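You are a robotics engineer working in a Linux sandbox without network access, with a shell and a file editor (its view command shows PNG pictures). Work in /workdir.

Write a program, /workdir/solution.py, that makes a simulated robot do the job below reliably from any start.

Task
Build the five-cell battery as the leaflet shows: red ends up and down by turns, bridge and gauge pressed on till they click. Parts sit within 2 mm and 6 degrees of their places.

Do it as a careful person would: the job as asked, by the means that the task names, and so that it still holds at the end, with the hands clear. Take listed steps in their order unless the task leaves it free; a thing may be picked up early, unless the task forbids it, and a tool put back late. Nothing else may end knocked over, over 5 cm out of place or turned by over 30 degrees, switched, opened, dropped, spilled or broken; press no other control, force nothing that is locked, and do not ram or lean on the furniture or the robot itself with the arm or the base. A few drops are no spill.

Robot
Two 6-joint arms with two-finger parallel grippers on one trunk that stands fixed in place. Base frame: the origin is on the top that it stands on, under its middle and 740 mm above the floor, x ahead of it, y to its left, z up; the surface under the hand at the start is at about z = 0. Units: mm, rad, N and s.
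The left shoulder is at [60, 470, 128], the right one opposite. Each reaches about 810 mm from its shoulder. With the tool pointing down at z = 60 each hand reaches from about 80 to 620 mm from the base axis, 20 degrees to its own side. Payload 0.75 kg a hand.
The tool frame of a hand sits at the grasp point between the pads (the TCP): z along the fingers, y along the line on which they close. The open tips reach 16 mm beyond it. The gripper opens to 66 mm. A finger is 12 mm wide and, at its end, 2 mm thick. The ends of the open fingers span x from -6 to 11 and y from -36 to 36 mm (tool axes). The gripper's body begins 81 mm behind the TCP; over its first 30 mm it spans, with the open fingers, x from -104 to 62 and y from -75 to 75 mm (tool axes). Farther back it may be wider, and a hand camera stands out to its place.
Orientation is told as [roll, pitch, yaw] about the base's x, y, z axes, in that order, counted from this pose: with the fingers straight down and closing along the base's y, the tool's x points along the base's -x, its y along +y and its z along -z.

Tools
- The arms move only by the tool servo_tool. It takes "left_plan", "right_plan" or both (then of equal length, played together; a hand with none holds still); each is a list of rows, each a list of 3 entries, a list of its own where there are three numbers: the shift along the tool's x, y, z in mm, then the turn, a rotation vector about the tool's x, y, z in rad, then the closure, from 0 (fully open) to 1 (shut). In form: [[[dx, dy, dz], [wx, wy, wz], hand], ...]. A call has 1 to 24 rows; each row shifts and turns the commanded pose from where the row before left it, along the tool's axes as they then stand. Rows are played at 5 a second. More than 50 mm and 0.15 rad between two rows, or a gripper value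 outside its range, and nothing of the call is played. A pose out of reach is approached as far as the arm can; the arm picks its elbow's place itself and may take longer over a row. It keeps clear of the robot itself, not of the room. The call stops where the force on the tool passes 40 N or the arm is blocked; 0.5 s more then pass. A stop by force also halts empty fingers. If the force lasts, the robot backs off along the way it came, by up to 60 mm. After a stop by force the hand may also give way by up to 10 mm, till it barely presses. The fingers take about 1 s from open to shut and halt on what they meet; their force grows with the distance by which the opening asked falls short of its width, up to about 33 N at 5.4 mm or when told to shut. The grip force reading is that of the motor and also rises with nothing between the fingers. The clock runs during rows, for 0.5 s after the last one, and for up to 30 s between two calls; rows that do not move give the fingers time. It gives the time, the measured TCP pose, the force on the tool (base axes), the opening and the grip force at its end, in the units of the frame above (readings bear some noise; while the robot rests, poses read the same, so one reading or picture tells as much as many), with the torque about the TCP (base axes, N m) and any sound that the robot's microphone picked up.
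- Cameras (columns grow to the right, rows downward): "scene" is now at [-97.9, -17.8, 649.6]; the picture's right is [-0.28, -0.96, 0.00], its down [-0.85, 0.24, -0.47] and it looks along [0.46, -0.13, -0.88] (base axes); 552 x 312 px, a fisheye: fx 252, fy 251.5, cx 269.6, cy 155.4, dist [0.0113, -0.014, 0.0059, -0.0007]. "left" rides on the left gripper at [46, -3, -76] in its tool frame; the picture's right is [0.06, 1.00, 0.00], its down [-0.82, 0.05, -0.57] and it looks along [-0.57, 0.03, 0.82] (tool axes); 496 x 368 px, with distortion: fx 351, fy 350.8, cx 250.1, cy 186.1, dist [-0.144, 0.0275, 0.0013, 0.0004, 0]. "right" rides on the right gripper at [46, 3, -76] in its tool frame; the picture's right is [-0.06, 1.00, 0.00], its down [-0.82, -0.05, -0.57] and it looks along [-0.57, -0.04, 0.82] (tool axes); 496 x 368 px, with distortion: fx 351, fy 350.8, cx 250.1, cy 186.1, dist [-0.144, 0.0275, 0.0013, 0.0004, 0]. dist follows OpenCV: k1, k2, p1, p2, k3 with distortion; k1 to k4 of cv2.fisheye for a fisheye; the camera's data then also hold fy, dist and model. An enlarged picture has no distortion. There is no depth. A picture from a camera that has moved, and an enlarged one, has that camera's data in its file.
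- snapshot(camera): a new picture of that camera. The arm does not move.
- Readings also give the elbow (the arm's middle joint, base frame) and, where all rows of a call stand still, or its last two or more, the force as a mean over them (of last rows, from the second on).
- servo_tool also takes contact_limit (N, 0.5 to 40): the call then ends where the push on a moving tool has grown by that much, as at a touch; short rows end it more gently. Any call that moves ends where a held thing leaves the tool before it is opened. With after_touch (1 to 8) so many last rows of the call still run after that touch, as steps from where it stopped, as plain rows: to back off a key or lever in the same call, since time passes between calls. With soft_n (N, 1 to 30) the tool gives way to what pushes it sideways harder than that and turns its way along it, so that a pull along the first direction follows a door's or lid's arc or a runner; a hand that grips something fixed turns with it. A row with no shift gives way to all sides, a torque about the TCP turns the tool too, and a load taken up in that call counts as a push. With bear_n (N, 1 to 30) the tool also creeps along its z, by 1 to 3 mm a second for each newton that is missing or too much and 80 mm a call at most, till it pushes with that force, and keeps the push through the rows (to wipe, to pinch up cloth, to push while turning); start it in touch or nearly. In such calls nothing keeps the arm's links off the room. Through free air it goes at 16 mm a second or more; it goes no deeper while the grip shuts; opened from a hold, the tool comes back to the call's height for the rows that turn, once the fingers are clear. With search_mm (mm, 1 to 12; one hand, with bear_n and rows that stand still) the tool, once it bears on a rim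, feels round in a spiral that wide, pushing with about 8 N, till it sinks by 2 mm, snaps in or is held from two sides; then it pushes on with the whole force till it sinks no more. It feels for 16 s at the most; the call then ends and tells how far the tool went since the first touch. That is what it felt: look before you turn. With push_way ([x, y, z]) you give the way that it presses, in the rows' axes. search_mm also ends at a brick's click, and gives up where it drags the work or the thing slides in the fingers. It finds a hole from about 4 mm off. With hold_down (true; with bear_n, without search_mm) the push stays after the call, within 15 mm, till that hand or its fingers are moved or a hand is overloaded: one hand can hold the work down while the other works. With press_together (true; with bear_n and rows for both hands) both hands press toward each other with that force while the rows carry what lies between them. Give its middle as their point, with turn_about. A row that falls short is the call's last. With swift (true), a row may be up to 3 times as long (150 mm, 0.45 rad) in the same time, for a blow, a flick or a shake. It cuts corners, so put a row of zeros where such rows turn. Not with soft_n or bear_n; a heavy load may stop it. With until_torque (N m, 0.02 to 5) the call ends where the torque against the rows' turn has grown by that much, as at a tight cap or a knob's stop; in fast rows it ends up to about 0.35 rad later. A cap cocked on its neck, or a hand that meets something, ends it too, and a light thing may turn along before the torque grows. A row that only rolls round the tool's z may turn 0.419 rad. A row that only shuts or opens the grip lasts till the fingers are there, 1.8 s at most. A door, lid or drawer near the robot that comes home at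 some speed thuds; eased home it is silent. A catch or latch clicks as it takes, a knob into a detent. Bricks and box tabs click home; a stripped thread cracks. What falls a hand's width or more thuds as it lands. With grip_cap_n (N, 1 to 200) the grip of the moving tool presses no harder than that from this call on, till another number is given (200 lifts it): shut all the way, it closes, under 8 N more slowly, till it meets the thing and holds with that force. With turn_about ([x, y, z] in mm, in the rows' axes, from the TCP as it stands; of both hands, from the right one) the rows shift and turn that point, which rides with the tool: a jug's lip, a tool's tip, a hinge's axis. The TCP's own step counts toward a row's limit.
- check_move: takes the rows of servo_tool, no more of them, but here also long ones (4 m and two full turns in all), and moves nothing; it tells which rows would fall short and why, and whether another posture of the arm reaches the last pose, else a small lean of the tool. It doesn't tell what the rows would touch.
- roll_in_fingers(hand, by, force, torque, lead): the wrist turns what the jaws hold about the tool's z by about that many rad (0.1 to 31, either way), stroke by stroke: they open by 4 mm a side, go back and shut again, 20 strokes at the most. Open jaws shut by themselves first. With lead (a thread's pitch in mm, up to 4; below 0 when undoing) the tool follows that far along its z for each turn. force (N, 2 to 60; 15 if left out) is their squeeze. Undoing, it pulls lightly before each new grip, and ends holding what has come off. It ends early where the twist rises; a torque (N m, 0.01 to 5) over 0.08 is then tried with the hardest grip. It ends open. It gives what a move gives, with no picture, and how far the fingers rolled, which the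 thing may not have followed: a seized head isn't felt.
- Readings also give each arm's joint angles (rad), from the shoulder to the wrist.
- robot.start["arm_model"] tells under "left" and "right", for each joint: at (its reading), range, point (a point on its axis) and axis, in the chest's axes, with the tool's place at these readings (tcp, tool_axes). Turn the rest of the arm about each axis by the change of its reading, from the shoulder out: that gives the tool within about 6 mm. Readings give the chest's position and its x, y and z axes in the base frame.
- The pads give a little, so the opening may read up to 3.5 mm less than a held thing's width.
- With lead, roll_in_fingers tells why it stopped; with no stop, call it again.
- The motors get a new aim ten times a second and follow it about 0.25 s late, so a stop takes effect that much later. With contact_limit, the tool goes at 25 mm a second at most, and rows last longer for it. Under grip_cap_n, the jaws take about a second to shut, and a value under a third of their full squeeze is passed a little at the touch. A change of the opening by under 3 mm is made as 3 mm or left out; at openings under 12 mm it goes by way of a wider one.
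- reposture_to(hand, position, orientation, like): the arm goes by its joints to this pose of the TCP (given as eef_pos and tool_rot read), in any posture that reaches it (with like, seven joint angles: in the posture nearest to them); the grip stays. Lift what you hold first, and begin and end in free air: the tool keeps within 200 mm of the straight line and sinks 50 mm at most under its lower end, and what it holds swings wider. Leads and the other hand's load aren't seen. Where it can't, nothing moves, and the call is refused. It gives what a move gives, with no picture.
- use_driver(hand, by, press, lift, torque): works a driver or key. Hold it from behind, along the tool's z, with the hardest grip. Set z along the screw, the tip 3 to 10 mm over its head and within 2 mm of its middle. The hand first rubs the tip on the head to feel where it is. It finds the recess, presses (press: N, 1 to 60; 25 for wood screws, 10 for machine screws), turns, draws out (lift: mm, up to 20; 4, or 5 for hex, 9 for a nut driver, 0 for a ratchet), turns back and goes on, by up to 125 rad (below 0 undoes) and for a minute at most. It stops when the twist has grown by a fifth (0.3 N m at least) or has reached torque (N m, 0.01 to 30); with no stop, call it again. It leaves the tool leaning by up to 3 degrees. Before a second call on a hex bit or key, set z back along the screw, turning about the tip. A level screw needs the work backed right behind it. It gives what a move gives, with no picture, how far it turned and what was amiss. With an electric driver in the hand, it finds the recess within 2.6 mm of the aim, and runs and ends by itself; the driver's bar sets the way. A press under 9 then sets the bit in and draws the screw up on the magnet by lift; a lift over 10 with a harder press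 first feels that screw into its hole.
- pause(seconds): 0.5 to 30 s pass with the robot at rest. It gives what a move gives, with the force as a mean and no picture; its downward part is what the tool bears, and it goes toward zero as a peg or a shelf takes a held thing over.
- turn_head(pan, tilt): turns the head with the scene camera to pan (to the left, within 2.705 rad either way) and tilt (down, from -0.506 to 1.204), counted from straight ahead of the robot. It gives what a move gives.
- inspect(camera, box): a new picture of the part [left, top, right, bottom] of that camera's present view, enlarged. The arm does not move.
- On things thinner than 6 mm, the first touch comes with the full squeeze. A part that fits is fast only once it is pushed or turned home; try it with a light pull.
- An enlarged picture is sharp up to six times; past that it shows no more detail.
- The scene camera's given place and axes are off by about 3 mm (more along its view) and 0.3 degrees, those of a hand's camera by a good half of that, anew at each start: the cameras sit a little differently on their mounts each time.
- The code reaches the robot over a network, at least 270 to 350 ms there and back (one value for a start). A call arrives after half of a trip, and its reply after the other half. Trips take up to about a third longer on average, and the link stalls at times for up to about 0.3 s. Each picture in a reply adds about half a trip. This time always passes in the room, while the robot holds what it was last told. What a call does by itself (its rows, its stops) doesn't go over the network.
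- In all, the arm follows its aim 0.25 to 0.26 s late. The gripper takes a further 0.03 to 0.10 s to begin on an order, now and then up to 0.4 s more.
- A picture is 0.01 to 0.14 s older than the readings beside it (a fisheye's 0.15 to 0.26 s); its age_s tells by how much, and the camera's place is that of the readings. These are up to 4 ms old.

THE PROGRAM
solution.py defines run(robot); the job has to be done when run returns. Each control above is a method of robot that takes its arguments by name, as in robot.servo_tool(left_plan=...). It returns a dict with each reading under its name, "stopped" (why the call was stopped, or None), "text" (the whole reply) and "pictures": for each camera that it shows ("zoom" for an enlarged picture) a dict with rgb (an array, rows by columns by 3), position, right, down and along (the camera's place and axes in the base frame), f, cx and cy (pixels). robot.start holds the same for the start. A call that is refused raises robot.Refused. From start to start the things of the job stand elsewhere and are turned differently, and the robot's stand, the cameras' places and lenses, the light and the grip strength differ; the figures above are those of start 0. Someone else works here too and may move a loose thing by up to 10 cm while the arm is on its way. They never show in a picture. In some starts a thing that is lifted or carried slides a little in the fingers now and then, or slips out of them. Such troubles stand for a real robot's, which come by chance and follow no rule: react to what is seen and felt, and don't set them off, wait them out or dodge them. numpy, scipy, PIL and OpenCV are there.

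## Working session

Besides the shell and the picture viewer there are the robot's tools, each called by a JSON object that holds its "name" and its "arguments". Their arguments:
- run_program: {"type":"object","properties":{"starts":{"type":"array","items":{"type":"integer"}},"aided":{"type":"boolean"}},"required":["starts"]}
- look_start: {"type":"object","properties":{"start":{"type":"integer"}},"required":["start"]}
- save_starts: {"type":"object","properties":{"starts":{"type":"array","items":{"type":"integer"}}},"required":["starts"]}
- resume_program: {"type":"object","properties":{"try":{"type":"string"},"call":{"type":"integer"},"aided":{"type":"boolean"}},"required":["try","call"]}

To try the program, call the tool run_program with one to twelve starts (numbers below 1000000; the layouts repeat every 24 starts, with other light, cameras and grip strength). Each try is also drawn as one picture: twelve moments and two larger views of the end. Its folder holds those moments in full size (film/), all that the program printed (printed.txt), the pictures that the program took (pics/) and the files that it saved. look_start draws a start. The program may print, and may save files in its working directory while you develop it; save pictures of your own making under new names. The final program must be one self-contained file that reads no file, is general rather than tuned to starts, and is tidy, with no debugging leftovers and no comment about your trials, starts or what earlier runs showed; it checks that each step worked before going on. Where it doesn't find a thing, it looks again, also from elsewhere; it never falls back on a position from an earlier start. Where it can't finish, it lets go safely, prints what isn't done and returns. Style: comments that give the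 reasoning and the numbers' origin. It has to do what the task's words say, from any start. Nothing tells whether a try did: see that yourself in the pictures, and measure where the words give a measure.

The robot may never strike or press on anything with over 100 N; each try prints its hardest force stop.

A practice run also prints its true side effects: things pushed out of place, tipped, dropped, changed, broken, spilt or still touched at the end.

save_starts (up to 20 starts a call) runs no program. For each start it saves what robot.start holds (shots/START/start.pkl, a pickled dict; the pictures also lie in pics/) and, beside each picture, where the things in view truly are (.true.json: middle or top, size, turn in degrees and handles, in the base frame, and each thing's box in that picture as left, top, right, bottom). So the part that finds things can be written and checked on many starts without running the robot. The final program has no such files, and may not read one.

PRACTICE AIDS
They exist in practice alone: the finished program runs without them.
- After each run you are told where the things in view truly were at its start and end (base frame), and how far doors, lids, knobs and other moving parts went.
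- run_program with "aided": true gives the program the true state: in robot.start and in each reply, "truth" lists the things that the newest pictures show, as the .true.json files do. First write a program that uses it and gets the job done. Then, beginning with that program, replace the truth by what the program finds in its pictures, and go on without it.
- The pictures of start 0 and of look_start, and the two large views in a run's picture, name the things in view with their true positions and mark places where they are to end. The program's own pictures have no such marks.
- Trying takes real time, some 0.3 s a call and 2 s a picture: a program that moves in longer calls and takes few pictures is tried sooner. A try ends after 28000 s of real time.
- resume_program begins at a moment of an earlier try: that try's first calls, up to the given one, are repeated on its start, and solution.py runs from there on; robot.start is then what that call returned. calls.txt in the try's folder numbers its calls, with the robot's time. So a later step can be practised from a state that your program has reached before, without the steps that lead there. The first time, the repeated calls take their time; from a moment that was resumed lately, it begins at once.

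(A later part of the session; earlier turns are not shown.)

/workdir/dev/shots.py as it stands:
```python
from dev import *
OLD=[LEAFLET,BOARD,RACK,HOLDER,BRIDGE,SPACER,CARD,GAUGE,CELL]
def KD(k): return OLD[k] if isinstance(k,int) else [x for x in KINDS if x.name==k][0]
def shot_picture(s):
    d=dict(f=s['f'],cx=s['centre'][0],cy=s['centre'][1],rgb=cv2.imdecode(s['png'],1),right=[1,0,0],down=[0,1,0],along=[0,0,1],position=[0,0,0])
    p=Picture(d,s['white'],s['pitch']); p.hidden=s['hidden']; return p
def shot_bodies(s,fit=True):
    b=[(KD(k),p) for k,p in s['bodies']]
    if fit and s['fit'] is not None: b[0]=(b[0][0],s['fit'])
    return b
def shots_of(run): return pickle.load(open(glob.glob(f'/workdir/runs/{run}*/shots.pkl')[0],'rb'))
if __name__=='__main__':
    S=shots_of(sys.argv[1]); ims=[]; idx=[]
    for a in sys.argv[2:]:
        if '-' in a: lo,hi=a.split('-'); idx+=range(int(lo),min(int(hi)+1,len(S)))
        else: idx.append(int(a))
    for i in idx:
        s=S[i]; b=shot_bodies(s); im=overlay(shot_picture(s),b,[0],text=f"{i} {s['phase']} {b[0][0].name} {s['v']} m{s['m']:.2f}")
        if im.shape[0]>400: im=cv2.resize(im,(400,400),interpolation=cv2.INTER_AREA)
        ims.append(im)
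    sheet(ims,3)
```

{"name": "run_program", "arguments": {"starts": [72,73,74,75,76,77,78,79,80,81,82,83]}}

```text
start 72: the program ran to its end; ended at 839 s after 504 calls; force stops 0; side effects: none; picture: runs/044_start72/film.png
truly, at the start (base frame, mm): cell holder middle [273.0, -145.0, 39.0], turned -166.0 degrees; green protection card middle [220.0, -411.0, 25.0], turned -75.0 degrees; purple lithium cell middle [262.0, 10.0, 39.0], turned -90.0 degrees; purple lithium cell middle [262.0, 60.0, 39.0], turned -90.0 degrees; purple lithium cell middle [318.0, -15.0, 39.0], turned -90.0 degrees; purple lithium cell middle [318.0, 35.0, 39.0], turned -90.0 degrees; purple lithium cell middle [157.0, -45.0, 9.0], turned -171.0 degrees; orange cell spacer middle [290.0, -433.0, 11.0], turned -75.0 degrees; orange contact bridge middle [361.0, -400.0, 18.0], turned 88.0 degrees; charge gauge module middle [212.0, -490.0, 13.0], turned -4.0 degrees; cell rack board middle [290.0, 10.0, 11.0], turned -90.0 degrees; pack parts board middle [295.0, -432.0, 10.0], turned -75.0 degrees; battery leaflet middle [542.0, -226.0, 133.0], turned -89.0 degrees; blue workshop t-shirt middle [328.0, 307.0, 44.0], its own corners (two of the hem, then the upper outer ends) [[422.0, 316.0, 4.0], [318.0, 288.0, 2.0], [409.0, 436.0, 12.0], [397.0, 248.0, 1.0]], the middle of its top edge [218.0, 340.0, 4.0], 12% lying open
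truly, at the end (base frame, mm): cell holder middle [270.0, -143.0, 39.0], turned -166.0 degrees; green protection card middle [265.0, -121.0, 25.0], turned -166.0 degrees; purple lithium cell middle [272.0, -151.0, 39.0], turned -90.0 degrees; purple lithium cell middle [249.0, -156.0, 39.0], turned -152.0 degrees; purple lithium cell middle [319.0, -139.0, 39.0], turned -137.0 degrees; purple lithium cell middle [296.0, -145.0, 39.0], turned -153.0 degrees; orange cell spacer middle [272.0, -151.0, 53.0], turned 14.0 degrees; orange contact bridge middle [272.0, -151.0, 83.0], turned -166.0 degrees; charge gauge module middle [272.0, -151.0, 94.0], turned 14.0 degrees; blue workshop t-shirt middle [328.0, 307.0, 44.0], its own corners (two of the hem, then the upper outer ends) [[422.0, 316.0, 4.0], [318.0, 288.0, 2.0], [409.0, 436.0, 12.0], [397.0, 248.0, 1.0]], the middle of its top edge [218.0, 340.0, 4.0], 12% lying open; pack parts board middle [292.0, -432.0, 10.0], turned -75.0 degrees; battery leaflet middle [542.0, -226.0, 133.0], turned -89.0 degrees; yellow test lead middle [305.0, 739.0, 3.0]; lamp test box middle [485.0, 735.0, 48.0], turned -90.0 degrees; blue test lead middle [230.0, 739.0, 3.0]
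67s A setback: the card is not where it was.
205s A setback: the cell is not where it was.
449s A setback: the cell is not where it was.
536s A setback: the spacer is not where it was.
764s A setback: the gauge is not where it was.
838s The battery is built; bridge and gauge have clicked.

start 73: the program ran to its end; ended at 853 s after 547 calls; force stops 0; side effects: none; picture: runs/044_start73/film.png
truly, at the start (base frame, mm): cell holder middle [312.0, -155.0, 39.0], turned -4.0 degrees; green protection card middle [224.0, -364.0, 25.0], turned -80.0 degrees; purple lithium cell middle [135.0, 74.0, 9.0], turned -22.0 degrees; purple lithium cell middle [276.0, 66.0, 39.0], turned -98.0 degrees; purple lithium cell middle [321.0, -16.0, 39.0], turned -98.0 degrees; purple lithium cell middle [328.0, 34.0, 39.0], turned -98.0 degrees; purple lithium cell middle [232.0, -107.0, 9.0], turned 110.0 degrees; orange cell spacer middle [292.0, -392.0, 11.0], turned -80.0 degrees; orange contact bridge middle [354.0, -380.0, 18.0], turned -80.0 degrees; charge gauge module middle [210.0, -424.0, 13.0], turned -5.0 degrees; battery leaflet middle [549.0, -256.0, 133.0], turned -93.0 degrees; blue workshop t-shirt middle [328.0, 308.0, 44.0], its own corners (two of the hem, then the upper outer ends) [[422.0, 316.0, 4.0], [318.0, 288.0, 2.0], [408.0, 436.0, 12.0], [397.0, 248.0, 1.0]], the middle of its top edge [217.0, 340.0, 4.0], 12% lying open; pack parts board middle [297.0, -391.0, 10.0], turned -80.0 degrees; lamp test box middle [485.0, 735.0, 48.0], turned -90.0 degrees; yellow test lead middle [305.0, 739.0, 3.0]; blue test lead middle [230.0, 739.0, 3.0]
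truly, at the end (base frame, mm): cell holder middle [313.0, -155.0, 39.0], turned -4.0 degrees; green protection card middle [311.0, -178.0, 25.0], turned -4.0 degrees; orange cell spacer middle [313.0, -147.0, 53.0], turned 176.0 degrees; orange contact bridge middle [313.0, -147.0, 83.0], turned -4.0 degrees; charge gauge module middle [313.0, -147.0, 94.0], turned -4.0 degrees; pack parts board middle [297.0, -391.0, 10.0], turned -80.0 degrees; blue workshop t-shirt middle [328.0, 308.0, 44.0], its own corners (two of the hem, then the upper outer ends) [[422.0, 316.0, 4.0], [318.0, 288.0, 2.0], [408.0, 436.0, 12.0], [397.0, 248.0, 1.0]], the middle of its top edge [217.0, 340.0, 4.0], 12% lying open; lamp test box middle [485.0, 735.0, 48.0], turned -90.0 degrees; battery leaflet middle [549.0, -256.0, 133.0], turned -93.0 degrees; yellow test lead middle [305.0, 739.0, 3.0]; blue test lead middle [230.0, 739.0, 3.0]
64s A setback: the card is not where it was.
270s A setback: the cell is not where it was.
480s A setback: the cell is not where it was.
572s A setback: the spacer is not where it was.
672s A setback: the bridge is not where it was.
688s A setback: no grip reaches the bridge.
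771s A setback: the gauge is not where it was.
852s The battery is built; bridge and gauge have clicked.

start 74: the program ran to its end; ended at 1048 s after 633 calls; force stops 0; side effects: none; picture: runs/044_start74/film.png
truly, at the start (base frame, mm): cell holder middle [316.0, -192.0, 39.0], turned 171.0 degrees; green protection card middle [233.0, -365.0, 25.0], turned -90.0 degrees; purple lithium cell middle [139.0, 2.0, 9.0], turned 5.0 degrees; purple lithium cell middle [267.0, 65.0, 39.0], turned -94.0 degrees; purple lithium cell middle [320.0, -51.0, 15.0], turned 59.0 degrees; purple lithium cell middle [321.0, 36.0, 39.0], turned -94.0 degrees; purple lithium cell middle [263.0, -60.0, 15.0], turned 87.0 degrees; orange cell spacer middle [295.0, -405.0, 11.0], turned -90.0 degrees; orange contact bridge middle [389.0, -360.0, 17.0], turned -78.0 degrees; charge gauge module middle [193.0, -497.0, 9.0], turned -100.0 degrees; blue workshop t-shirt middle [328.0, 307.0, 44.0], its own corners (two of the hem, then the upper outer ends) [[422.0, 316.0, 4.0], [318.0, 288.0, 2.0], [409.0, 436.0, 12.0], [397.0, 248.0, 1.0]], the middle of its top edge [218.0, 340.0, 4.0], 12% lying open; lamp test box middle [485.0, 735.0, 48.0], turned -90.0 degrees; pack parts board middle [300.0, -405.0, 10.0], turned -90.0 degrees; yellow test lead middle [305.0, 739.0, 3.0]; blue test lead middle [230.0, 739.0, 3.0]; battery leaflet middle [553.0, -82.0, 133.0], turned -91.0 degrees
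truly, at the end (base frame, mm): cell holder middle [316.0, -193.0, 39.0], turned 171.0 degrees; orange cell spacer middle [315.0, -201.0, 53.0], turned 171.0 degrees; orange contact bridge middle [315.0, -201.0, 83.0], turned 171.0 degrees; charge gauge module middle [315.0, -201.0, 94.0], turned 171.0 degrees; blue workshop t-shirt middle [328.0, 307.0, 44.0], its own corners (two of the hem, then the upper outer ends) [[422.0, 316.0, 4.0], [318.0, 288.0, 2.0], [409.0, 436.0, 12.0], [397.0, 248.0, 1.0]], the middle of its top edge [218.0, 340.0, 4.0], 12% lying open; pack parts board middle [298.0, -405.0, 10.0], turned -90.0 degrees; lamp test box middle [485.0, 735.0, 48.0], turned -90.0 degrees; yellow test lead middle [305.0, 739.0, 3.0]; blue test lead middle [230.0, 739.0, 3.0]; yellow banana plug middle [325.0, 840.0, 6.0], turned -1.0 degrees; yellow banana plug middle [285.0, 840.0, 6.0], turned -2.0 degrees; blue banana plug middle [250.0, 840.0, 6.0], turned -176.0 degrees
65s A setback: the card is not where it was.
166s A setback: the cell is not where it was.
567s A setback: the cell is not where it was.
652s A setback: the spacer is not where it was.
746s A setback: the bridge is not where it was.
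848s A setback: the gauge is not where it was.
1048s The battery is built; bridge and gauge have clicked.

start 75: the program ran to its end; ended at 870 s after 609 calls; force stops 0; side effects: none; picture: runs/044_start75/film.png
truly, at the start (base frame, mm): cell holder middle [330.0, -204.0, 39.0], turned -116.0 degrees; green protection card middle [233.0, -365.0, 25.0], turned -90.0 degrees; purple lithium cell middle [231.0, 5.0, 15.0], turned 16.0 degrees; purple lithium cell middle [264.0, 58.0, 39.0], turned -88.0 degrees; purple lithium cell middle [287.0, -65.0, 15.0], turned 118.0 degrees; purple lithium cell middle [321.0, 34.0, 39.0], turned -88.0 degrees; purple lithium cell middle [234.0, -65.0, 15.0], turned 165.0 degrees; orange cell spacer middle [295.0, -405.0, 11.0], turned -90.0 degrees; orange contact bridge middle [358.0, -405.0, 18.0], turned -90.0 degrees; charge gauge module middle [221.0, -499.0, 15.0], turned 41.0 degrees; cell rack board middle [294.0, 9.0, 11.0], turned -88.0 degrees; pack parts board middle [300.0, -405.0, 10.0], turned -90.0 degrees; battery leaflet middle [513.0, -137.0, 133.0], turned -89.0 degrees; blue workshop t-shirt middle [328.0, 308.0, 44.0], its own corners (two of the hem, then the upper outer ends) [[422.0, 316.0, 4.0], [318.0, 288.0, 2.0], [408.0, 436.0, 12.0], [397.0, 248.0, 1.0]], the middle of its top edge [217.0, 340.0, 4.0], 12% lying open
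truly, at the end (base frame, mm): cell holder middle [331.0, -204.0, 39.0], turned -117.0 degrees; green protection card middle [311.0, -194.0, 25.0], turned -117.0 degrees; purple lithium cell middle [349.0, -186.0, 39.0], turned -101.0 degrees; purple lithium cell middle [339.0, -208.0, 39.0], turned 142.0 degrees; purple lithium cell middle [328.0, -230.0, 39.0], turned -85.0 degrees; orange cell spacer middle [339.0, -208.0, 53.0], turned -117.0 degrees; orange contact bridge middle [339.0, -208.0, 83.0], turned -117.0 degrees; charge gauge module middle [339.0, -208.0, 94.0], turned 63.0 degrees; blue workshop t-shirt middle [328.0, 308.0, 44.0], its own corners (two of the hem, then the upper outer ends) [[422.0, 316.0, 4.0], [318.0, 288.0, 2.0], [408.0, 436.0, 12.0], [397.0, 248.0, 1.0]], the middle of its top edge [217.0, 340.0, 4.0], 12% lying open; pack parts board middle [299.0, -405.0, 10.0], turned -90.0 degrees; yellow test lead middle [305.0, 739.0, 3.0]; lamp test box middle [485.0, 735.0, 48.0], turned -90.0 degrees; blue test lead middle [230.0, 739.0, 3.0]; battery leaflet middle [513.0, -137.0, 133.0], turned -89.0 degrees
67s A setback: the card is not where it was.
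317s A setback: the cell is not where it was.
515s A setback: the cell is not where it was.
610s A setback: the spacer is not where it was.
718s A setback: the bridge is not where it was.
870s The battery is built; bridge and gauge have clicked.

start 76: the program ran to its end; ended at 1588 s after 1091 calls; force stops 0; side effects: none; picture: runs/044_start76/film.png
truly, at the start (base frame, mm): cell holder middle [341.0, -180.0, 39.0], turned 104.0 degrees; green protection card middle [233.0, -365.0, 25.0], turned -90.0 degrees; purple lithium cell middle [142.0, 32.0, 9.0], turned -33.0 degrees; purple lithium cell middle [266.0, 58.0, 39.0], turned -85.0 degrees; purple lithium cell middle [329.0, -11.0, 39.0], turned -85.0 degrees; purple lithium cell middle [324.0, 39.0, 39.0], turned -85.0 degrees; purple lithium cell middle [244.0, -71.0, 15.0], turned 3.0 degrees; orange cell spacer middle [295.0, -405.0, 11.0], turned -90.0 degrees; orange contact bridge middle [356.0, -426.0, 18.0], turned 98.0 degrees; charge gauge module middle [210.0, -489.0, 14.0], turned -173.0 degrees; cell rack board middle [299.0, 11.0, 11.0], turned -85.0 degrees; pack parts board middle [300.0, -405.0, 10.0], turned -90.0 degrees; battery leaflet middle [546.0, -118.0, 133.0], turned -82.0 degrees; blue workshop t-shirt middle [328.0, 307.0, 44.0], its own corners (two of the hem, then the upper outer ends) [[422.0, 316.0, 4.0], [318.0, 288.0, 2.0], [409.0, 436.0, 12.0], [397.0, 248.0, 1.0]], the middle of its top edge [218.0, 340.0, 4.0], 12% lying open
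truly, at the end (base frame, mm): cell holder middle [341.0, -179.0, 39.0], turned 104.0 degrees; green protection card middle [221.0, -188.0, 3.0], turned 1.0 degrees; purple lithium cell middle [142.0, 32.0, 9.0], turned -33.0 degrees; purple lithium cell middle [266.0, 58.0, 39.0], turned -85.0 degrees; purple lithium cell middle [329.0, -11.0, 39.0], turned -85.0 degrees; purple lithium cell middle [324.0, 39.0, 39.0], turned -85.0 degrees; purple lithium cell middle [244.0, -71.0, 15.0], turned 3.0 degrees; orange cell spacer middle [189.0, -259.0, 5.0], turned 8.0 degrees; orange contact bridge middle [114.0, -168.0, 12.0], turned -106.0 degrees; charge gauge module middle [197.0, -491.0, 9.0], turned 174.0 degrees; blue workshop t-shirt middle [328.0, 307.0, 44.0], its own corners (two of the hem, then the upper outer ends) [[422.0, 316.0, 4.0], [318.0, 288.0, 2.0], [409.0, 436.0, 12.0], [397.0, 248.0, 1.0]], the middle of its top edge [218.0, 340.0, 4.0], 12% lying open; pack parts board middle [377.0, -158.0, 58.0], turned 8.0 degrees; yellow test lead middle [305.0, 739.0, 3.0]; lamp test box middle [485.0, 735.0, 48.0], turned -90.0 degrees; blue test lead middle [230.0, 739.0, 3.0]
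69s A setback: the card is not where it was.
121s A setback: the holder is not where it was.
226s A setback: the holder cannot be found.
330s A setback: the holder cannot be found.
430s A setback: the holder cannot be found.
533s A setback: the holder cannot be found.
635s A setback: the holder cannot be found.
734s A setback: the holder cannot be found.
838s A setback: the holder cannot be found.
941s A setback: the holder cannot be found.
1041s A setback: the holder cannot be found.
1142s A setback: the holder cannot be found.
1241s A setback: the holder cannot be found.
1343s A setback: the holder cannot be found.
1442s A setback: the holder cannot be found.
1540s A setback: the holder cannot be found.
1568s A setback: the card is not where it was.
1588s Not in place: the card; a cell, red end up, in socket 1; a cell, red end up, in socket 3; a cell, red end up, in socket 5; a cell, red end down, in socket 2; a cell, red end down, in socket 4; the spacer; the bridge; the gauge.

start 77: the program ran to its end; ended at 921 s after 573 calls; force stops 0; side effects: none; picture: runs/044_start77/film.png
truly, at the start (base frame, mm): cell holder middle [335.0, -146.0, 39.0], turned -8.0 degrees; green protection card middle [233.0, -365.0, 25.0], turned -90.0 degrees; purple lithium cell middle [231.0, 6.0, 15.0], turned 170.0 degrees; purple lithium cell middle [262.0, 60.0, 39.0], turned -90.0 degrees; purple lithium cell middle [336.0, -55.0, 15.0], turned 163.0 degrees; purple lithium cell middle [318.0, 35.0, 39.0], turned -90.0 degrees; purple lithium cell middle [262.0, -40.0, 39.0], turned -90.0 degrees; orange cell spacer middle [295.0, -405.0, 11.0], turned -90.0 degrees; orange contact bridge middle [358.0, -405.0, 18.0], turned -90.0 degrees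; charge gauge module middle [195.0, -458.0, 9.0], turned -97.0 degrees; cell rack board middle [290.0, 10.0, 11.0], turned -90.0 degrees; pack parts board middle [300.0, -405.0, 10.0], turned -90.0 degrees; battery leaflet middle [546.0, -289.0, 133.0], turned -91.0 degrees; blue workshop t-shirt middle [328.0, 307.0, 44.0], its own corners (two of the hem, then the upper outer ends) [[422.0, 316.0, 4.0], [318.0, 288.0, 2.0], [409.0, 436.0, 12.0], [397.0, 248.0, 1.0]], the middle of its top edge [218.0, 340.0, 4.0], 12% lying open
truly, at the end (base frame, mm): cell holder middle [337.0, -146.0, 39.0], turned -9.0 degrees; green protection card middle [334.0, -169.0, 25.0], turned -9.0 degrees; purple lithium cell middle [362.0, -142.0, 39.0], turned -174.0 degrees; purple lithium cell middle [386.0, -145.0, 39.0], turned 161.0 degrees; purple lithium cell middle [315.0, -135.0, 39.0], turned -156.0 degrees; orange contact bridge middle [338.0, -138.0, 83.0], turned -9.0 degrees; charge gauge module middle [338.0, -138.0, 94.0], turned -9.0 degrees; blue workshop t-shirt middle [328.0, 307.0, 44.0], its own corners (two of the hem, then the upper outer ends) [[422.0, 316.0, 4.0], [318.0, 288.0, 2.0], [409.0, 436.0, 12.0], [397.0, 248.0, 1.0]], the middle of its top edge [218.0, 340.0, 4.0], 12% lying open; pack parts board middle [297.0, -405.0, 10.0], turned -90.0 degrees; battery leaflet middle [546.0, -289.0, 133.0], turned -91.0 degrees; yellow test lead middle [305.0, 739.0, 3.0]; lamp test box middle [485.0, 735.0, 48.0], turned -90.0 degrees; blue test lead middle [230.0, 739.0, 3.0]
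67s A setback: the card is not where it was.
418s A setback: the cell is not where it was.
567s A setback: the spacer is not where it was.
657s A setback: the bridge is not where it was.
740s A setback: the gauge is not where it was.
920s The battery is built; bridge and gauge have clicked.

start 78: the program ran to its end; ended at 866 s after 523 calls; force stops 0; side effects: none; picture: runs/044_start78/film.png
truly, at the start (base frame, mm): cell holder middle [260.0, -249.0, 39.0], turned 176.0 degrees; green protection card middle [224.0, -375.0, 25.0], turned -89.0 degrees; purple lithium cell middle [233.0, 15.0, 15.0], turned 158.0 degrees; purple lithium cell middle [262.0, 60.0, 39.0], turned -90.0 degrees; purple lithium cell middle [322.0, -50.0, 15.0], turned -105.0 degrees; purple lithium cell middle [318.0, 35.0, 39.0], turned -90.0 degrees; purple lithium cell middle [246.0, -123.0, 9.0], turned 91.0 degrees; orange cell spacer middle [287.0, -414.0, 11.0], turned -89.0 degrees; orange contact bridge middle [371.0, -449.0, 18.0], turned 64.0 degrees; charge gauge module middle [223.0, -435.0, 15.0], turned 82.0 degrees; pack parts board middle [292.0, -414.0, 10.0], turned -89.0 degrees; blue workshop t-shirt middle [328.0, 308.0, 44.0], its own corners (two of the hem, then the upper outer ends) [[422.0, 316.0, 4.0], [318.0, 288.0, 2.0], [408.0, 436.0, 12.0], [397.0, 248.0, 1.0]], the middle of its top edge [217.0, 340.0, 4.0], 12% lying open; battery leaflet middle [553.0, -245.0, 133.0], turned -87.0 degrees; lamp test box middle [485.0, 735.0, 48.0], turned -90.0 degrees; yellow test lead middle [305.0, 739.0, 3.0]; blue test lead middle [230.0, 739.0, 3.0]
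truly, at the end (base frame, mm): cell holder middle [261.0, -249.0, 39.0], turned 175.0 degrees; green protection card middle [263.0, -226.0, 25.0], turned 175.0 degrees; purple lithium cell middle [284.0, -259.0, 39.0], turned -170.0 degrees; purple lithium cell middle [308.0, -261.0, 39.0], turned 84.0 degrees; orange cell spacer middle [260.0, -257.0, 53.0], turned 175.0 degrees; orange contact bridge middle [260.0, -257.0, 83.0], turned 175.0 degrees; charge gauge module middle [260.0, -257.0, 94.0], turned 175.0 degrees; pack parts board middle [289.0, -414.0, 10.0], turned -89.0 degrees; blue workshop t-shirt middle [328.0, 308.0, 44.0], its own corners (two of the hem, then the upper outer ends) [[422.0, 316.0, 4.0], [318.0, 288.0, 2.0], [408.0, 436.0, 12.0], [397.0, 248.0, 1.0]], the middle of its top edge [217.0, 340.0, 4.0], 12% lying open; lamp test box middle [485.0, 735.0, 48.0], turned -90.0 degrees; battery leaflet middle [553.0, -245.0, 133.0], turned -87.0 degrees; yellow test lead middle [305.0, 739.0, 3.0]; blue test lead middle [230.0, 739.0, 3.0]
68s A setback: the card is not where it was.
173s A setback: the cell is not where it was.
642s A setback: the spacer is not where it was.
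792s A setback: the gauge is not where it was.
866s The battery is built; bridge and gauge have clicked.

start 79: the program ran to its end; ended at 786 s after 507 calls; force stops 0; side effects: none; picture: runs/044_start79/film.png
truly, at the start (base frame, mm): cell holder middle [272.0, -172.0, 39.0], turned -145.0 degrees; green protection card middle [234.0, -366.0, 25.0], turned -92.0 degrees; purple lithium cell middle [258.0, 10.0, 39.0], turned -90.0 degrees; purple lithium cell middle [258.0, 60.0, 39.0], turned -90.0 degrees; purple lithium cell middle [314.0, -15.0, 39.0], turned -90.0 degrees; purple lithium cell middle [314.0, 35.0, 39.0], turned -90.0 degrees; purple lithium cell middle [259.0, -40.0, 39.0], turned -90.0 degrees; orange cell spacer middle [295.0, -407.0, 11.0], turned -92.0 degrees; orange contact bridge middle [358.0, -409.0, 18.0], turned -92.0 degrees; charge gauge module middle [204.0, -507.0, 12.0], turned 101.0 degrees; pack parts board middle [300.0, -407.0, 10.0], turned -92.0 degrees; blue workshop t-shirt middle [328.0, 308.0, 44.0], its own corners (two of the hem, then the upper outer ends) [[422.0, 316.0, 4.0], [318.0, 288.0, 2.0], [408.0, 436.0, 12.0], [397.0, 248.0, 1.0]], the middle of its top edge [217.0, 340.0, 4.0], 12% lying open; lamp test box middle [485.0, 735.0, 48.0], turned -90.0 degrees; battery leaflet middle [544.0, -115.0, 133.0], turned -100.0 degrees; yellow test lead middle [305.0, 739.0, 3.0]; blue test lead middle [230.0, 739.0, 3.0]
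truly, at the end (base frame, mm): cell holder middle [272.0, -170.0, 39.0], turned -145.0 degrees; green protection card middle [260.0, -151.0, 25.0], turned -145.0 degrees; orange cell spacer middle [277.0, -176.0, 53.0], turned -145.0 degrees; orange contact bridge middle [277.0, -176.0, 83.0], turned -145.0 degrees; charge gauge module middle [277.0, -176.0, 94.0], turned -145.0 degrees; pack parts board middle [298.0, -407.0, 10.0], turned -91.0 degrees; blue workshop t-shirt middle [328.0, 308.0, 44.0], its own corners (two of the hem, then the upper outer ends) [[422.0, 316.0, 4.0], [318.0, 288.0, 2.0], [408.0, 436.0, 12.0], [397.0, 248.0, 1.0]], the middle of its top edge [217.0, 340.0, 4.0], 12% lying open; lamp test box middle [485.0, 735.0, 48.0], turned -90.0 degrees; yellow test lead middle [305.0, 739.0, 3.0]; blue test lead middle [230.0, 739.0, 3.0]
65s A setback: the card is not where it was.
264s A setback: the cell is not where it was.
458s A setback: the spacer is not where it was.
551s A setback: the bridge is not where it was.
631s A setback: the gauge is not where it was.
656s A setback: the gauge is not where it was.
686s A setback: the gauge is not where it was.
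786s The battery is built; bridge and gauge have clicked.

start 80: the program ran to its end; ended at 706 s after 480 calls; force stops 0; side effects: none; picture: runs/044_start80/film.png
truly, at the start (base frame, mm): cell holder middle [306.0, -229.0, 39.0], turned -178.0 degrees; green protection card middle [218.0, -429.0, 25.0], turned -90.0 degrees; purple lithium cell middle [261.0, -37.0, 39.0], turned -94.0 degrees; purple lithium cell middle [264.0, 13.0, 39.0], turned -94.0 degrees; purple lithium cell middle [315.0, -66.0, 39.0], turned -94.0 degrees; purple lithium cell middle [318.0, -16.0, 39.0], turned -94.0 degrees; purple lithium cell middle [286.0, -113.0, 15.0], turned 174.0 degrees; orange cell spacer middle [280.0, -468.0, 11.0], turned -90.0 degrees; orange contact bridge middle [337.0, -413.0, 18.0], turned 89.0 degrees; charge gauge module middle [221.0, -519.0, 15.0], turned -90.0 degrees; blue workshop t-shirt middle [328.0, 258.0, 44.0], its own corners (two of the hem, then the upper outer ends) [[422.0, 266.0, 4.0], [318.0, 238.0, 2.0], [408.0, 386.0, 12.0], [397.0, 198.0, 1.0]], the middle of its top edge [217.0, 290.0, 4.0], 12% lying open; lamp test box middle [485.0, 685.0, 48.0], turned -90.0 degrees; yellow test lead middle [305.0, 689.0, 3.0]; blue test lead middle [230.0, 689.0, 3.0]; pack parts board middle [285.0, -468.0, 10.0], turned -90.0 degrees; battery leaflet middle [547.0, -165.0, 133.0], turned -95.0 degrees
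truly, at the end (base frame, mm): cell holder middle [306.0, -231.0, 39.0], turned -179.0 degrees; green protection card middle [306.0, -208.0, 25.0], turned -179.0 degrees; purple lithium cell middle [354.0, -238.0, 39.0], turned -152.0 degrees; purple lithium cell middle [331.0, -238.0, 39.0], turned -152.0 degrees; orange cell spacer middle [307.0, -239.0, 53.0], turned 1.0 degrees; orange contact bridge middle [306.0, -239.0, 83.0], turned -179.0 degrees; charge gauge module middle [306.0, -239.0, 94.0], turned 1.0 degrees; pack parts board middle [282.0, -468.0, 10.0], turned -90.0 degrees; blue workshop t-shirt middle [328.0, 258.0, 44.0], its own corners (two of the hem, then the upper outer ends) [[422.0, 266.0, 4.0], [318.0, 238.0, 2.0], [408.0, 386.0, 12.0], [397.0, 198.0, 1.0]], the middle of its top edge [217.0, 290.0, 4.0], 12% lying open; lamp test box middle [485.0, 685.0, 48.0], turned -90.0 degrees; yellow test lead middle [305.0, 689.0, 3.0]; blue test lead middle [230.0, 689.0, 3.0]; yellow banana plug middle [325.0, 790.0, 6.0], turned -1.0 degrees; yellow banana plug middle [285.0, 790.0, 6.0], turned -2.0 degrees; blue banana plug middle [250.0, 790.0, 6.0], turned -176.0 degrees; blue banana plug middle [210.0, 790.0, 6.0], turned -38.0 degrees
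66s A setback: the card is not where it was.
388s A setback: the cell is not where it was.
472s A setback: the spacer is not where it was.
570s A setback: the bridge is not where it was.
706s The battery is built; bridge and gauge have clicked.

start 81: the program ran to its end; ended at 1170 s after 724 calls; force stops 0; side effects: none; picture: runs/044_start81/film.png
truly, at the start (base frame, mm): cell holder middle [282.0, -190.0, 39.0], turned -91.0 degrees; green protection card middle [223.0, -351.0, 25.0], turned -88.0 degrees; purple lithium cell middle [258.0, 10.0, 39.0], turned -92.0 degrees; purple lithium cell middle [259.0, 60.0, 39.0], turned -92.0 degrees; purple lithium cell middle [313.0, -17.0, 39.0], turned -92.0 degrees; purple lithium cell middle [315.0, 33.0, 39.0], turned -92.0 degrees; purple lithium cell middle [256.0, -40.0, 39.0], turned -92.0 degrees; orange cell spacer middle [287.0, -389.0, 11.0], turned -88.0 degrees; orange contact bridge middle [350.0, -386.0, 18.0], turned -88.0 degrees; charge gauge module middle [225.0, -508.0, 9.0], turned -167.0 degrees; blue workshop t-shirt middle [328.0, 307.0, 44.0], its own corners (two of the hem, then the upper outer ends) [[422.0, 316.0, 4.0], [318.0, 288.0, 2.0], [409.0, 436.0, 12.0], [397.0, 248.0, 1.0]], the middle of its top edge [218.0, 340.0, 4.0], 12% lying open; lamp test box middle [485.0, 735.0, 48.0], turned -90.0 degrees; pack parts board middle [292.0, -388.0, 10.0], turned -88.0 degrees; battery leaflet middle [545.0, -284.0, 133.0], turned -101.0 degrees; yellow test lead middle [305.0, 739.0, 3.0]; blue test lead middle [230.0, 739.0, 3.0]
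truly, at the end (base frame, mm): cell holder middle [282.0, -188.0, 39.0], turned -91.0 degrees; green protection card middle [259.0, -188.0, 25.0], turned -91.0 degrees; purple lithium cell middle [290.0, -236.0, 39.0], turned -47.0 degrees; purple lithium cell middle [290.0, -213.0, 39.0], turned -79.0 degrees; purple lithium cell middle [290.0, -188.0, 39.0], turned -107.0 degrees; purple lithium cell middle [290.0, -165.0, 39.0], turned 56.0 degrees; purple lithium cell middle [291.0, -140.0, 39.0], turned -80.0 degrees; orange cell spacer middle [272.0, -256.0, 32.0], turned -91.0 degrees; orange contact bridge middle [349.0, -386.0, 18.0], turned -88.0 degrees; charge gauge module middle [225.0, -508.0, 9.0], turned -167.0 degrees; blue workshop t-shirt middle [328.0, 307.0, 44.0], its own corners (two of the hem, then the upper outer ends) [[422.0, 316.0, 4.0], [318.0, 288.0, 2.0], [409.0, 436.0, 12.0], [397.0, 248.0, 1.0]], the middle of its top edge [218.0, 340.0, 4.0], 12% lying open; pack parts board middle [291.0, -388.0, 10.0], turned -87.0 degrees; lamp test box middle [485.0, 735.0, 48.0], turned -90.0 degrees; yellow test lead middle [305.0, 739.0, 3.0]; battery leaflet middle [545.0, -284.0, 133.0], turned -101.0 degrees; blue test lead middle [230.0, 739.0, 3.0]
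55s A setback: the card is not where it was.
268s A setback: the cell is not where it was.
417s A setback: the cell is not where it was.
515s A setback: the spacer is not where it was.
556s A setback: the part has left the fingers.
587s A setback: the spacer is not where it was.
642s A setback: the spacer is not where it was.
682s A setback: the spacer is not where it was.
718s A setback: the spacer is not where it was.
768s A setback: the spacer is not where it was.
857s A setback: the spacer is not where it was.
916s A setback: the spacer is not where it was.
977s A setback: the spacer is not where it was.
1020s A setback: no grip reaches the spacer.
1100s A setback: the spacer is not where it was.
1156s A setback: the spacer is not where it was.
1170s Not in place: the spacer; the bridge; the gauge.

start 82: the program ran to its end; ended at 892 s after 617 calls; force stops 0; side effects: none; picture: runs/044_start82/film.png
truly, at the start (base frame, mm): cell holder middle [282.0, -215.0, 39.0], turned 165.0 degrees; green protection card middle [228.0, -362.0, 25.0], turned -94.0 degrees; purple lithium cell middle [173.0, 51.0, 9.0], turned -41.0 degrees; purple lithium cell middle [262.0, 60.0, 39.0], turned -90.0 degrees; purple lithium cell middle [325.0, -44.0, 15.0], turned 96.0 degrees; purple lithium cell middle [318.0, 35.0, 39.0], turned -90.0 degrees; purple lithium cell middle [259.0, -105.0, 9.0], turned -93.0 degrees; orange cell spacer middle [286.0, -407.0, 11.0], turned -94.0 degrees; orange contact bridge middle [368.0, -476.0, 18.0], turned -71.0 degrees; charge gauge module middle [223.0, -452.0, 15.0], turned -94.0 degrees; pack parts board middle [291.0, -407.0, 10.0], turned -94.0 degrees; blue workshop t-shirt middle [328.0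, 307.0, 44.0], its own corners (two of the hem, then the upper outer ends) [[422.0, 316.0, 4.0], [318.0, 288.0, 2.0], [409.0, 436.0, 12.0], [397.0, 248.0, 1.0]], the middle of its top edge [218.0, 340.0, 4.0], 12% lying open; lamp test box middle [485.0, 735.0, 48.0], turned -90.0 degrees; yellow test lead middle [305.0, 739.0, 3.0]; battery leaflet middle [502.0, -153.0, 133.0], turned -90.0 degrees; blue test lead middle [230.0, 739.0, 3.0]
truly, at the end (base frame, mm): cell holder middle [286.0, -216.0, 39.0], turned 167.0 degrees; purple lithium cell middle [332.0, -235.0, 39.0], turned -49.0 degrees; orange cell spacer middle [285.0, -224.0, 53.0], turned 166.0 degrees; orange contact bridge middle [284.0, -224.0, 83.0], turned 167.0 degrees; charge gauge module middle [284.0, -224.0, 94.0], turned -13.0 degrees; pack parts board middle [288.0, -407.0, 10.0], turned -94.0 degrees; blue workshop t-shirt middle [328.0, 307.0, 44.0], its own corners (two of the hem, then the upper outer ends) [[422.0, 316.0, 4.0], [318.0, 288.0, 2.0], [409.0, 436.0, 12.0], [397.0, 248.0, 1.0]], the middle of its top edge [218.0, 340.0, 4.0], 12% lying open; lamp test box middle [485.0, 735.0, 48.0], turned -90.0 degrees; yellow test lead middle [305.0, 739.0, 3.0]; blue test lead middle [230.0, 739.0, 3.0]; battery leaflet middle [502.0, -153.0, 133.0], turned -90.0 degrees
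56s A setback: the card is not where it was.
429s A setback: the cell is not where it was.
520s A setback: the cell is not where it was.
608s A setback: the spacer is not where it was.
701s A setback: the bridge is not where it was.
792s A setback: the gauge is not where it was.
892s The battery is built; bridge and gauge have clicked.

start 83: the program ran to its end; ended at 995 s after 680 calls; force stops 0; side effects: none; picture: runs/044_start83/film.png
truly, at the start (base frame, mm): cell holder middle [276.0, -176.0, 39.0], turned 8.0 degrees; green protection card middle [233.0, -365.0, 25.0], turned -90.0 degrees; purple lithium cell middle [232.0, 18.0, 15.0], turned -12.0 degrees; purple lithium cell middle [262.0, 60.0, 39.0], turned -90.0 degrees; purple lithium cell middle [317.0, -88.0, 13.0], turned 24.0 degrees; purple lithium cell middle [318.0, 35.0, 39.0], turned -90.0 degrees; purple lithium cell middle [294.0, -134.0, 9.0], turned -82.0 degrees; orange cell spacer middle [295.0, -405.0, 11.0], turned -90.0 degrees; orange contact bridge middle [397.0, -406.0, 16.0], turned -96.0 degrees; charge gauge module middle [205.0, -503.0, 11.0], turned -57.0 degrees; pack parts board middle [300.0, -405.0, 10.0], turned -90.0 degrees; blue workshop t-shirt middle [328.0, 307.0, 44.0], its own corners (two of the hem, then the upper outer ends) [[422.0, 316.0, 4.0], [318.0, 288.0, 2.0], [409.0, 436.0, 12.0], [397.0, 248.0, 1.0]], the middle of its top edge [218.0, 340.0, 4.0], 12% lying open; battery leaflet middle [552.0, -226.0, 133.0], turned -91.0 degrees; lamp test box middle [485.0, 735.0, 48.0], turned -90.0 degrees
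truly, at the end (base frame, mm): cell holder middle [277.0, -176.0, 39.0], turned 7.0 degrees; green protection card middle [280.0, -199.0, 25.0], turned 7.0 degrees; purple lithium cell middle [300.0, -166.0, 39.0], turned -23.0 degrees; purple lithium cell middle [276.0, -169.0, 39.0], turned -153.0 degrees; purple lithium cell middle [252.0, -172.0, 39.0], turned -157.0 degrees; purple lithium cell middle [228.0, -175.0, 39.0], turned 72.0 degrees; orange cell spacer middle [276.0, -169.0, 53.0], turned -173.0 degrees; orange contact bridge middle [276.0, -168.0, 83.0], turned 7.0 degrees; charge gauge module middle [276.0, -168.0, 94.0], turned -172.0 degrees; blue workshop t-shirt middle [328.0, 307.0, 44.0], its own corners (two of the hem, then the upper outer ends) [[422.0, 316.0, 4.0], [318.0, 288.0, 2.0], [409.0, 436.0, 12.0], [397.0, 248.0, 1.0]], the middle of its top edge [218.0, 340.0, 4.0], 12% lying open; pack parts board middle [296.0, -405.0, 10.0], turned -90.0 degrees; lamp test box middle [485.0, 735.0, 48.0], turned -90.0 degrees; yellow test lead middle [305.0, 739.0, 3.0]; battery leaflet middle [552.0, -226.0, 133.0], turned -91.0 degrees; blue test lead middle [230.0, 739.0, 3.0]; yellow banana plug middle [325.0, 840.0, 6.0], turned -1.0 degrees
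56s A setback: the card is not where it was.
293s A setback: the cell is not where it was.
572s A setback: the cell is not where it was.
724s A setback: the spacer is not where it was.
819s A setback: the bridge is not where it was.
906s A setback: the gauge is not where it was.
995s The battery is built; bridge and gauge have clicked.
```

```bash
cd /workdir; awk '/DO carry_out the card/{p=1} p' runs/044_start76/log.txt | head -48 | cut -c1-200
```

```text
63s c34 DO carry_out the card
63s c34 TROUBLE A belief shift injected card [49. 75.]
63s c34 DO pick card@[ 283. -288.   26.] up[-0.   -0.04  1.  ] cost 3.5 skew 0 w1.6 at [ 0.  0. 10.] dir [ 0.  0. -1.]
69s c35     follow n16 at [ 283. -297.   97.] err [-0.7 -0.5  1.3] dq [-1 -7  3  2  1  0] F [2.9, 2.3, -0.4] w 17.30
69s c36   #19 hand card False m0.04 q0.09 n82 moved [-0.1  7.9  0.1] [ 0.7 -0.3  0. ] sig [3.4 3.3 1.7]
69s c38   #20 hand card True m0.81 q0.84 n18 moved [-0.7  1.5 -0.7] [ 3.9 -3.6 -0.1] sig [19.4 20.1  6.9]
69s c38 TROUBLE A setback: the card is not where it was.
69s c38 STATE c38 after call 38
69s c38 DO withdraw
77s c39     follow n4 at [ 281. -298.  128.] err [-0.1  0.3  0.7] dq [-1  0 -2  4  3 -3] F [0.2, 0.0, -2.3] w 17.30
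78s c40     follow n2 at [ 281. -299.  141.] err [-0.7 -0.9  1. ] dq [-1 -4  1  0  4 -1] F [-0.3, -0.3, -1.9] w 17.30
83s c41     follow n19 at [ 299. -484.  261.] err [ 1.  -0.6 -0. ] dq [-10   1  -1   9  -4 -10] F [0.2, 0.1, -2.3] w 17.30
83s c41 DO take_stock
83s c42   #21 head leaflet True m0.88 q0.79 n1 moved [-0.9  0.8  3.4] [-0.  0.  0.] sig [3.5 1.7 4.2]
83s c43   #22 head parts board True m0.95 q0.92 n1 moved [ 2.1  1.8 -3.8] [-0.  -0.1 -0.1] sig [3.3 3.3 2.2]
83s c44   #23 head rack True m0.92 q0.90 n1 moved [-0.1  1.6 -2.4] [-0.2 -0.   0. ] sig [3.1 3.4 2. ]
83s c45   #24 head holder True m0.85 q0.71 n1 moved [-1.5 -2.3 -4. ] [-0.   0.1 -0.5] sig [3.1 3.2 1.8]
83s c46   #25 head bridge True m0.99 q0.99 n1 moved [0.2 0.1 0.1] [ 0.2 -0.1  0.1] sig [3.4 3.3 2.2]
83s c47   #26 head spacer True m0.91 q0.91 n1 moved [-3.6 -4.  -6.5] [-0.1 -0.1  0. ] sig [3.3 3.3 2.2]
83s c48   #27 head cell True m0.96 q0.93 n1 moved [  3.8 -14.1  -4.2] [0.8 0.2 0. ] sig [3.1 2.3 3.1]
83s c49   #28 head cell True m0.87 q0.74 n1 moved [-0.9 -1.7 -0.2] [-0.2  0.1  0. ] sig [3.3 2.1 3.1]
83s c50   #29 head cell True m0.91 q0.95 n1 moved [ 2.2 -3.5  8.1] [-0.8 -0.2  0. ] sig [3.2 3.5 2.2]
83s c51   #30 head cell True m0.92 q0.97 n1 moved [ 5.4 -2.5  8.8] [-0.  -0.1 -0. ] sig [3.4 3.1 2.2]
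83s c52   #31 head cell True m0.91 q0.84 n1 moved [ 2.   2.2 -4.4] [-0.  0. -0.] sig [3.3 3.4 2.1]
83s c53   #32 head card True m0.61 q0.42 n65 moved [-15.1 -16.5  14.7] [-5.  -5.3  9.4] sig [3.5 3.7 2.3]
83s c54   #33 head gauge True m0.91 q0.87 n1 moved [-0.8  1.9  2.9] [-0.1 -1.4  1. ] sig [3.2 3.4 2.5]
83s c54 STATE c54 after call 54
83s c54 offsets deg [-0.17 -0.91  0.91  1.16 -1.72  4.85] mount [ 0.3  -1.05 -0.08]
83s c54 DO carry_out the card
83s c55 DO pick card@[ 238. -363.   30.] up[-0.1  -0.23  0.97] cost 3.7 skew 0 w1.6 at [ 0.  0. 10.] dir [ 0.  0. -1.]
99s c56     follow n17 at [ 230. -384.   98.] err [-0.3  0.6  0.2] dq [ 6 -4  2 -2 -3  3] F [3.0, 0.3, 0.2] w 17.30
99s c57   #34 hand card True m0.68 q0.67 n84 moved [ 1.4 -2.6  2.2] [-4.3 -1.7  4.4] sig [3.8 4.3 2.7]
103s c58     follow n4 at [ 231. -376.   70.] err [-0.8 -0.4 -2.1] dq [-5 10  1  5  2 -9] F [0.9, 0.3, 1.4] w 17.30
103s c59   #35 hand card True m0.82 q0.82 n1 moved [ 0.1 -1.2 -1.2] [-1.5 -0.8  0.4] sig [1.  0.7 2.2]
105s c60     follow n2 at [ 232. -376.   70.] err [ 0.3 -0.3 -0.5] dq [ 2  2  0 -5 -2  3] F [-2.4, -1.6, -0.3] w 17.30
107s c61     follow n5 at [ 233. -371.   53.] err [ 0.4  0.4 -0.1] dq [ 5  3 -2 -5 -1 11] F [0.0, -0.1, 2.2] w 17.30
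111s c63     follow n4 at [ 232. -370.   87.] err [-1.1 -0.1 -0.4] dq [ 0 -1  2  1  3 -2] F [0.5, 0.5, -4.5] w 0.60
111s c63 DO insert the card @[ 361. -176.   25.] up[ 0. -0.  1.]
121s c65     follow n33 at [ 364. -179.   99.] err [ 2.6 -0.8  6. ] dq [  0  -9  -8 -12   7   1] F [-1.7, -5.6, 9.0] w 0.30
121s c66   #36 head holder False m0.38 q0.38 n5 moved [-2.4 -3.  -3.3] [0.2 1.3 1. ] sig [1.2 1.5 1.8]
121s c66   #37 head card True m0.92 q0.98 n2 moved [ -2.4 -13.2 -27.8] [  0.8 -18.4  -1.5] sig [4.1 2.8 4. ]
121s c67   #38 hand holder False m0.10 q0.10 n42 moved [ 0.1  1.  -0.2] [ 0.1  0.  -0.2] sig [2.8 2.4 2.3]
121s c67   #39 hand card True m0.95 q0.92 n1 moved [ 0.1 -0.1 -0.3] [-0.4 -0.2  0.7] sig [2.  1.1 2.6]
121s c67 TROUBLE A setback: the holder is not where it was.
121s c67 STATE c67 after call 67
121s c67 DO withdraw
127s c68     follow n4 at [ 362. -177.  121.] err [ -1.8   1.4 -12.4] dq [ 4 27  4  3 -4  4] F [0.5, -0.5, -2.7] w 0.30
128s c69     follow n2 at [ 360. -176.  131.] err [-1.8  1.2 -7.9] dq [ 3 15  5  4 -4  1] F [-0.8, -2.2, -1.0] w 0.30
```

```bash
cd /workdir/dev; python shots.py 044_start76 20 32 34 35 37 39
```

```text
(no output)
```

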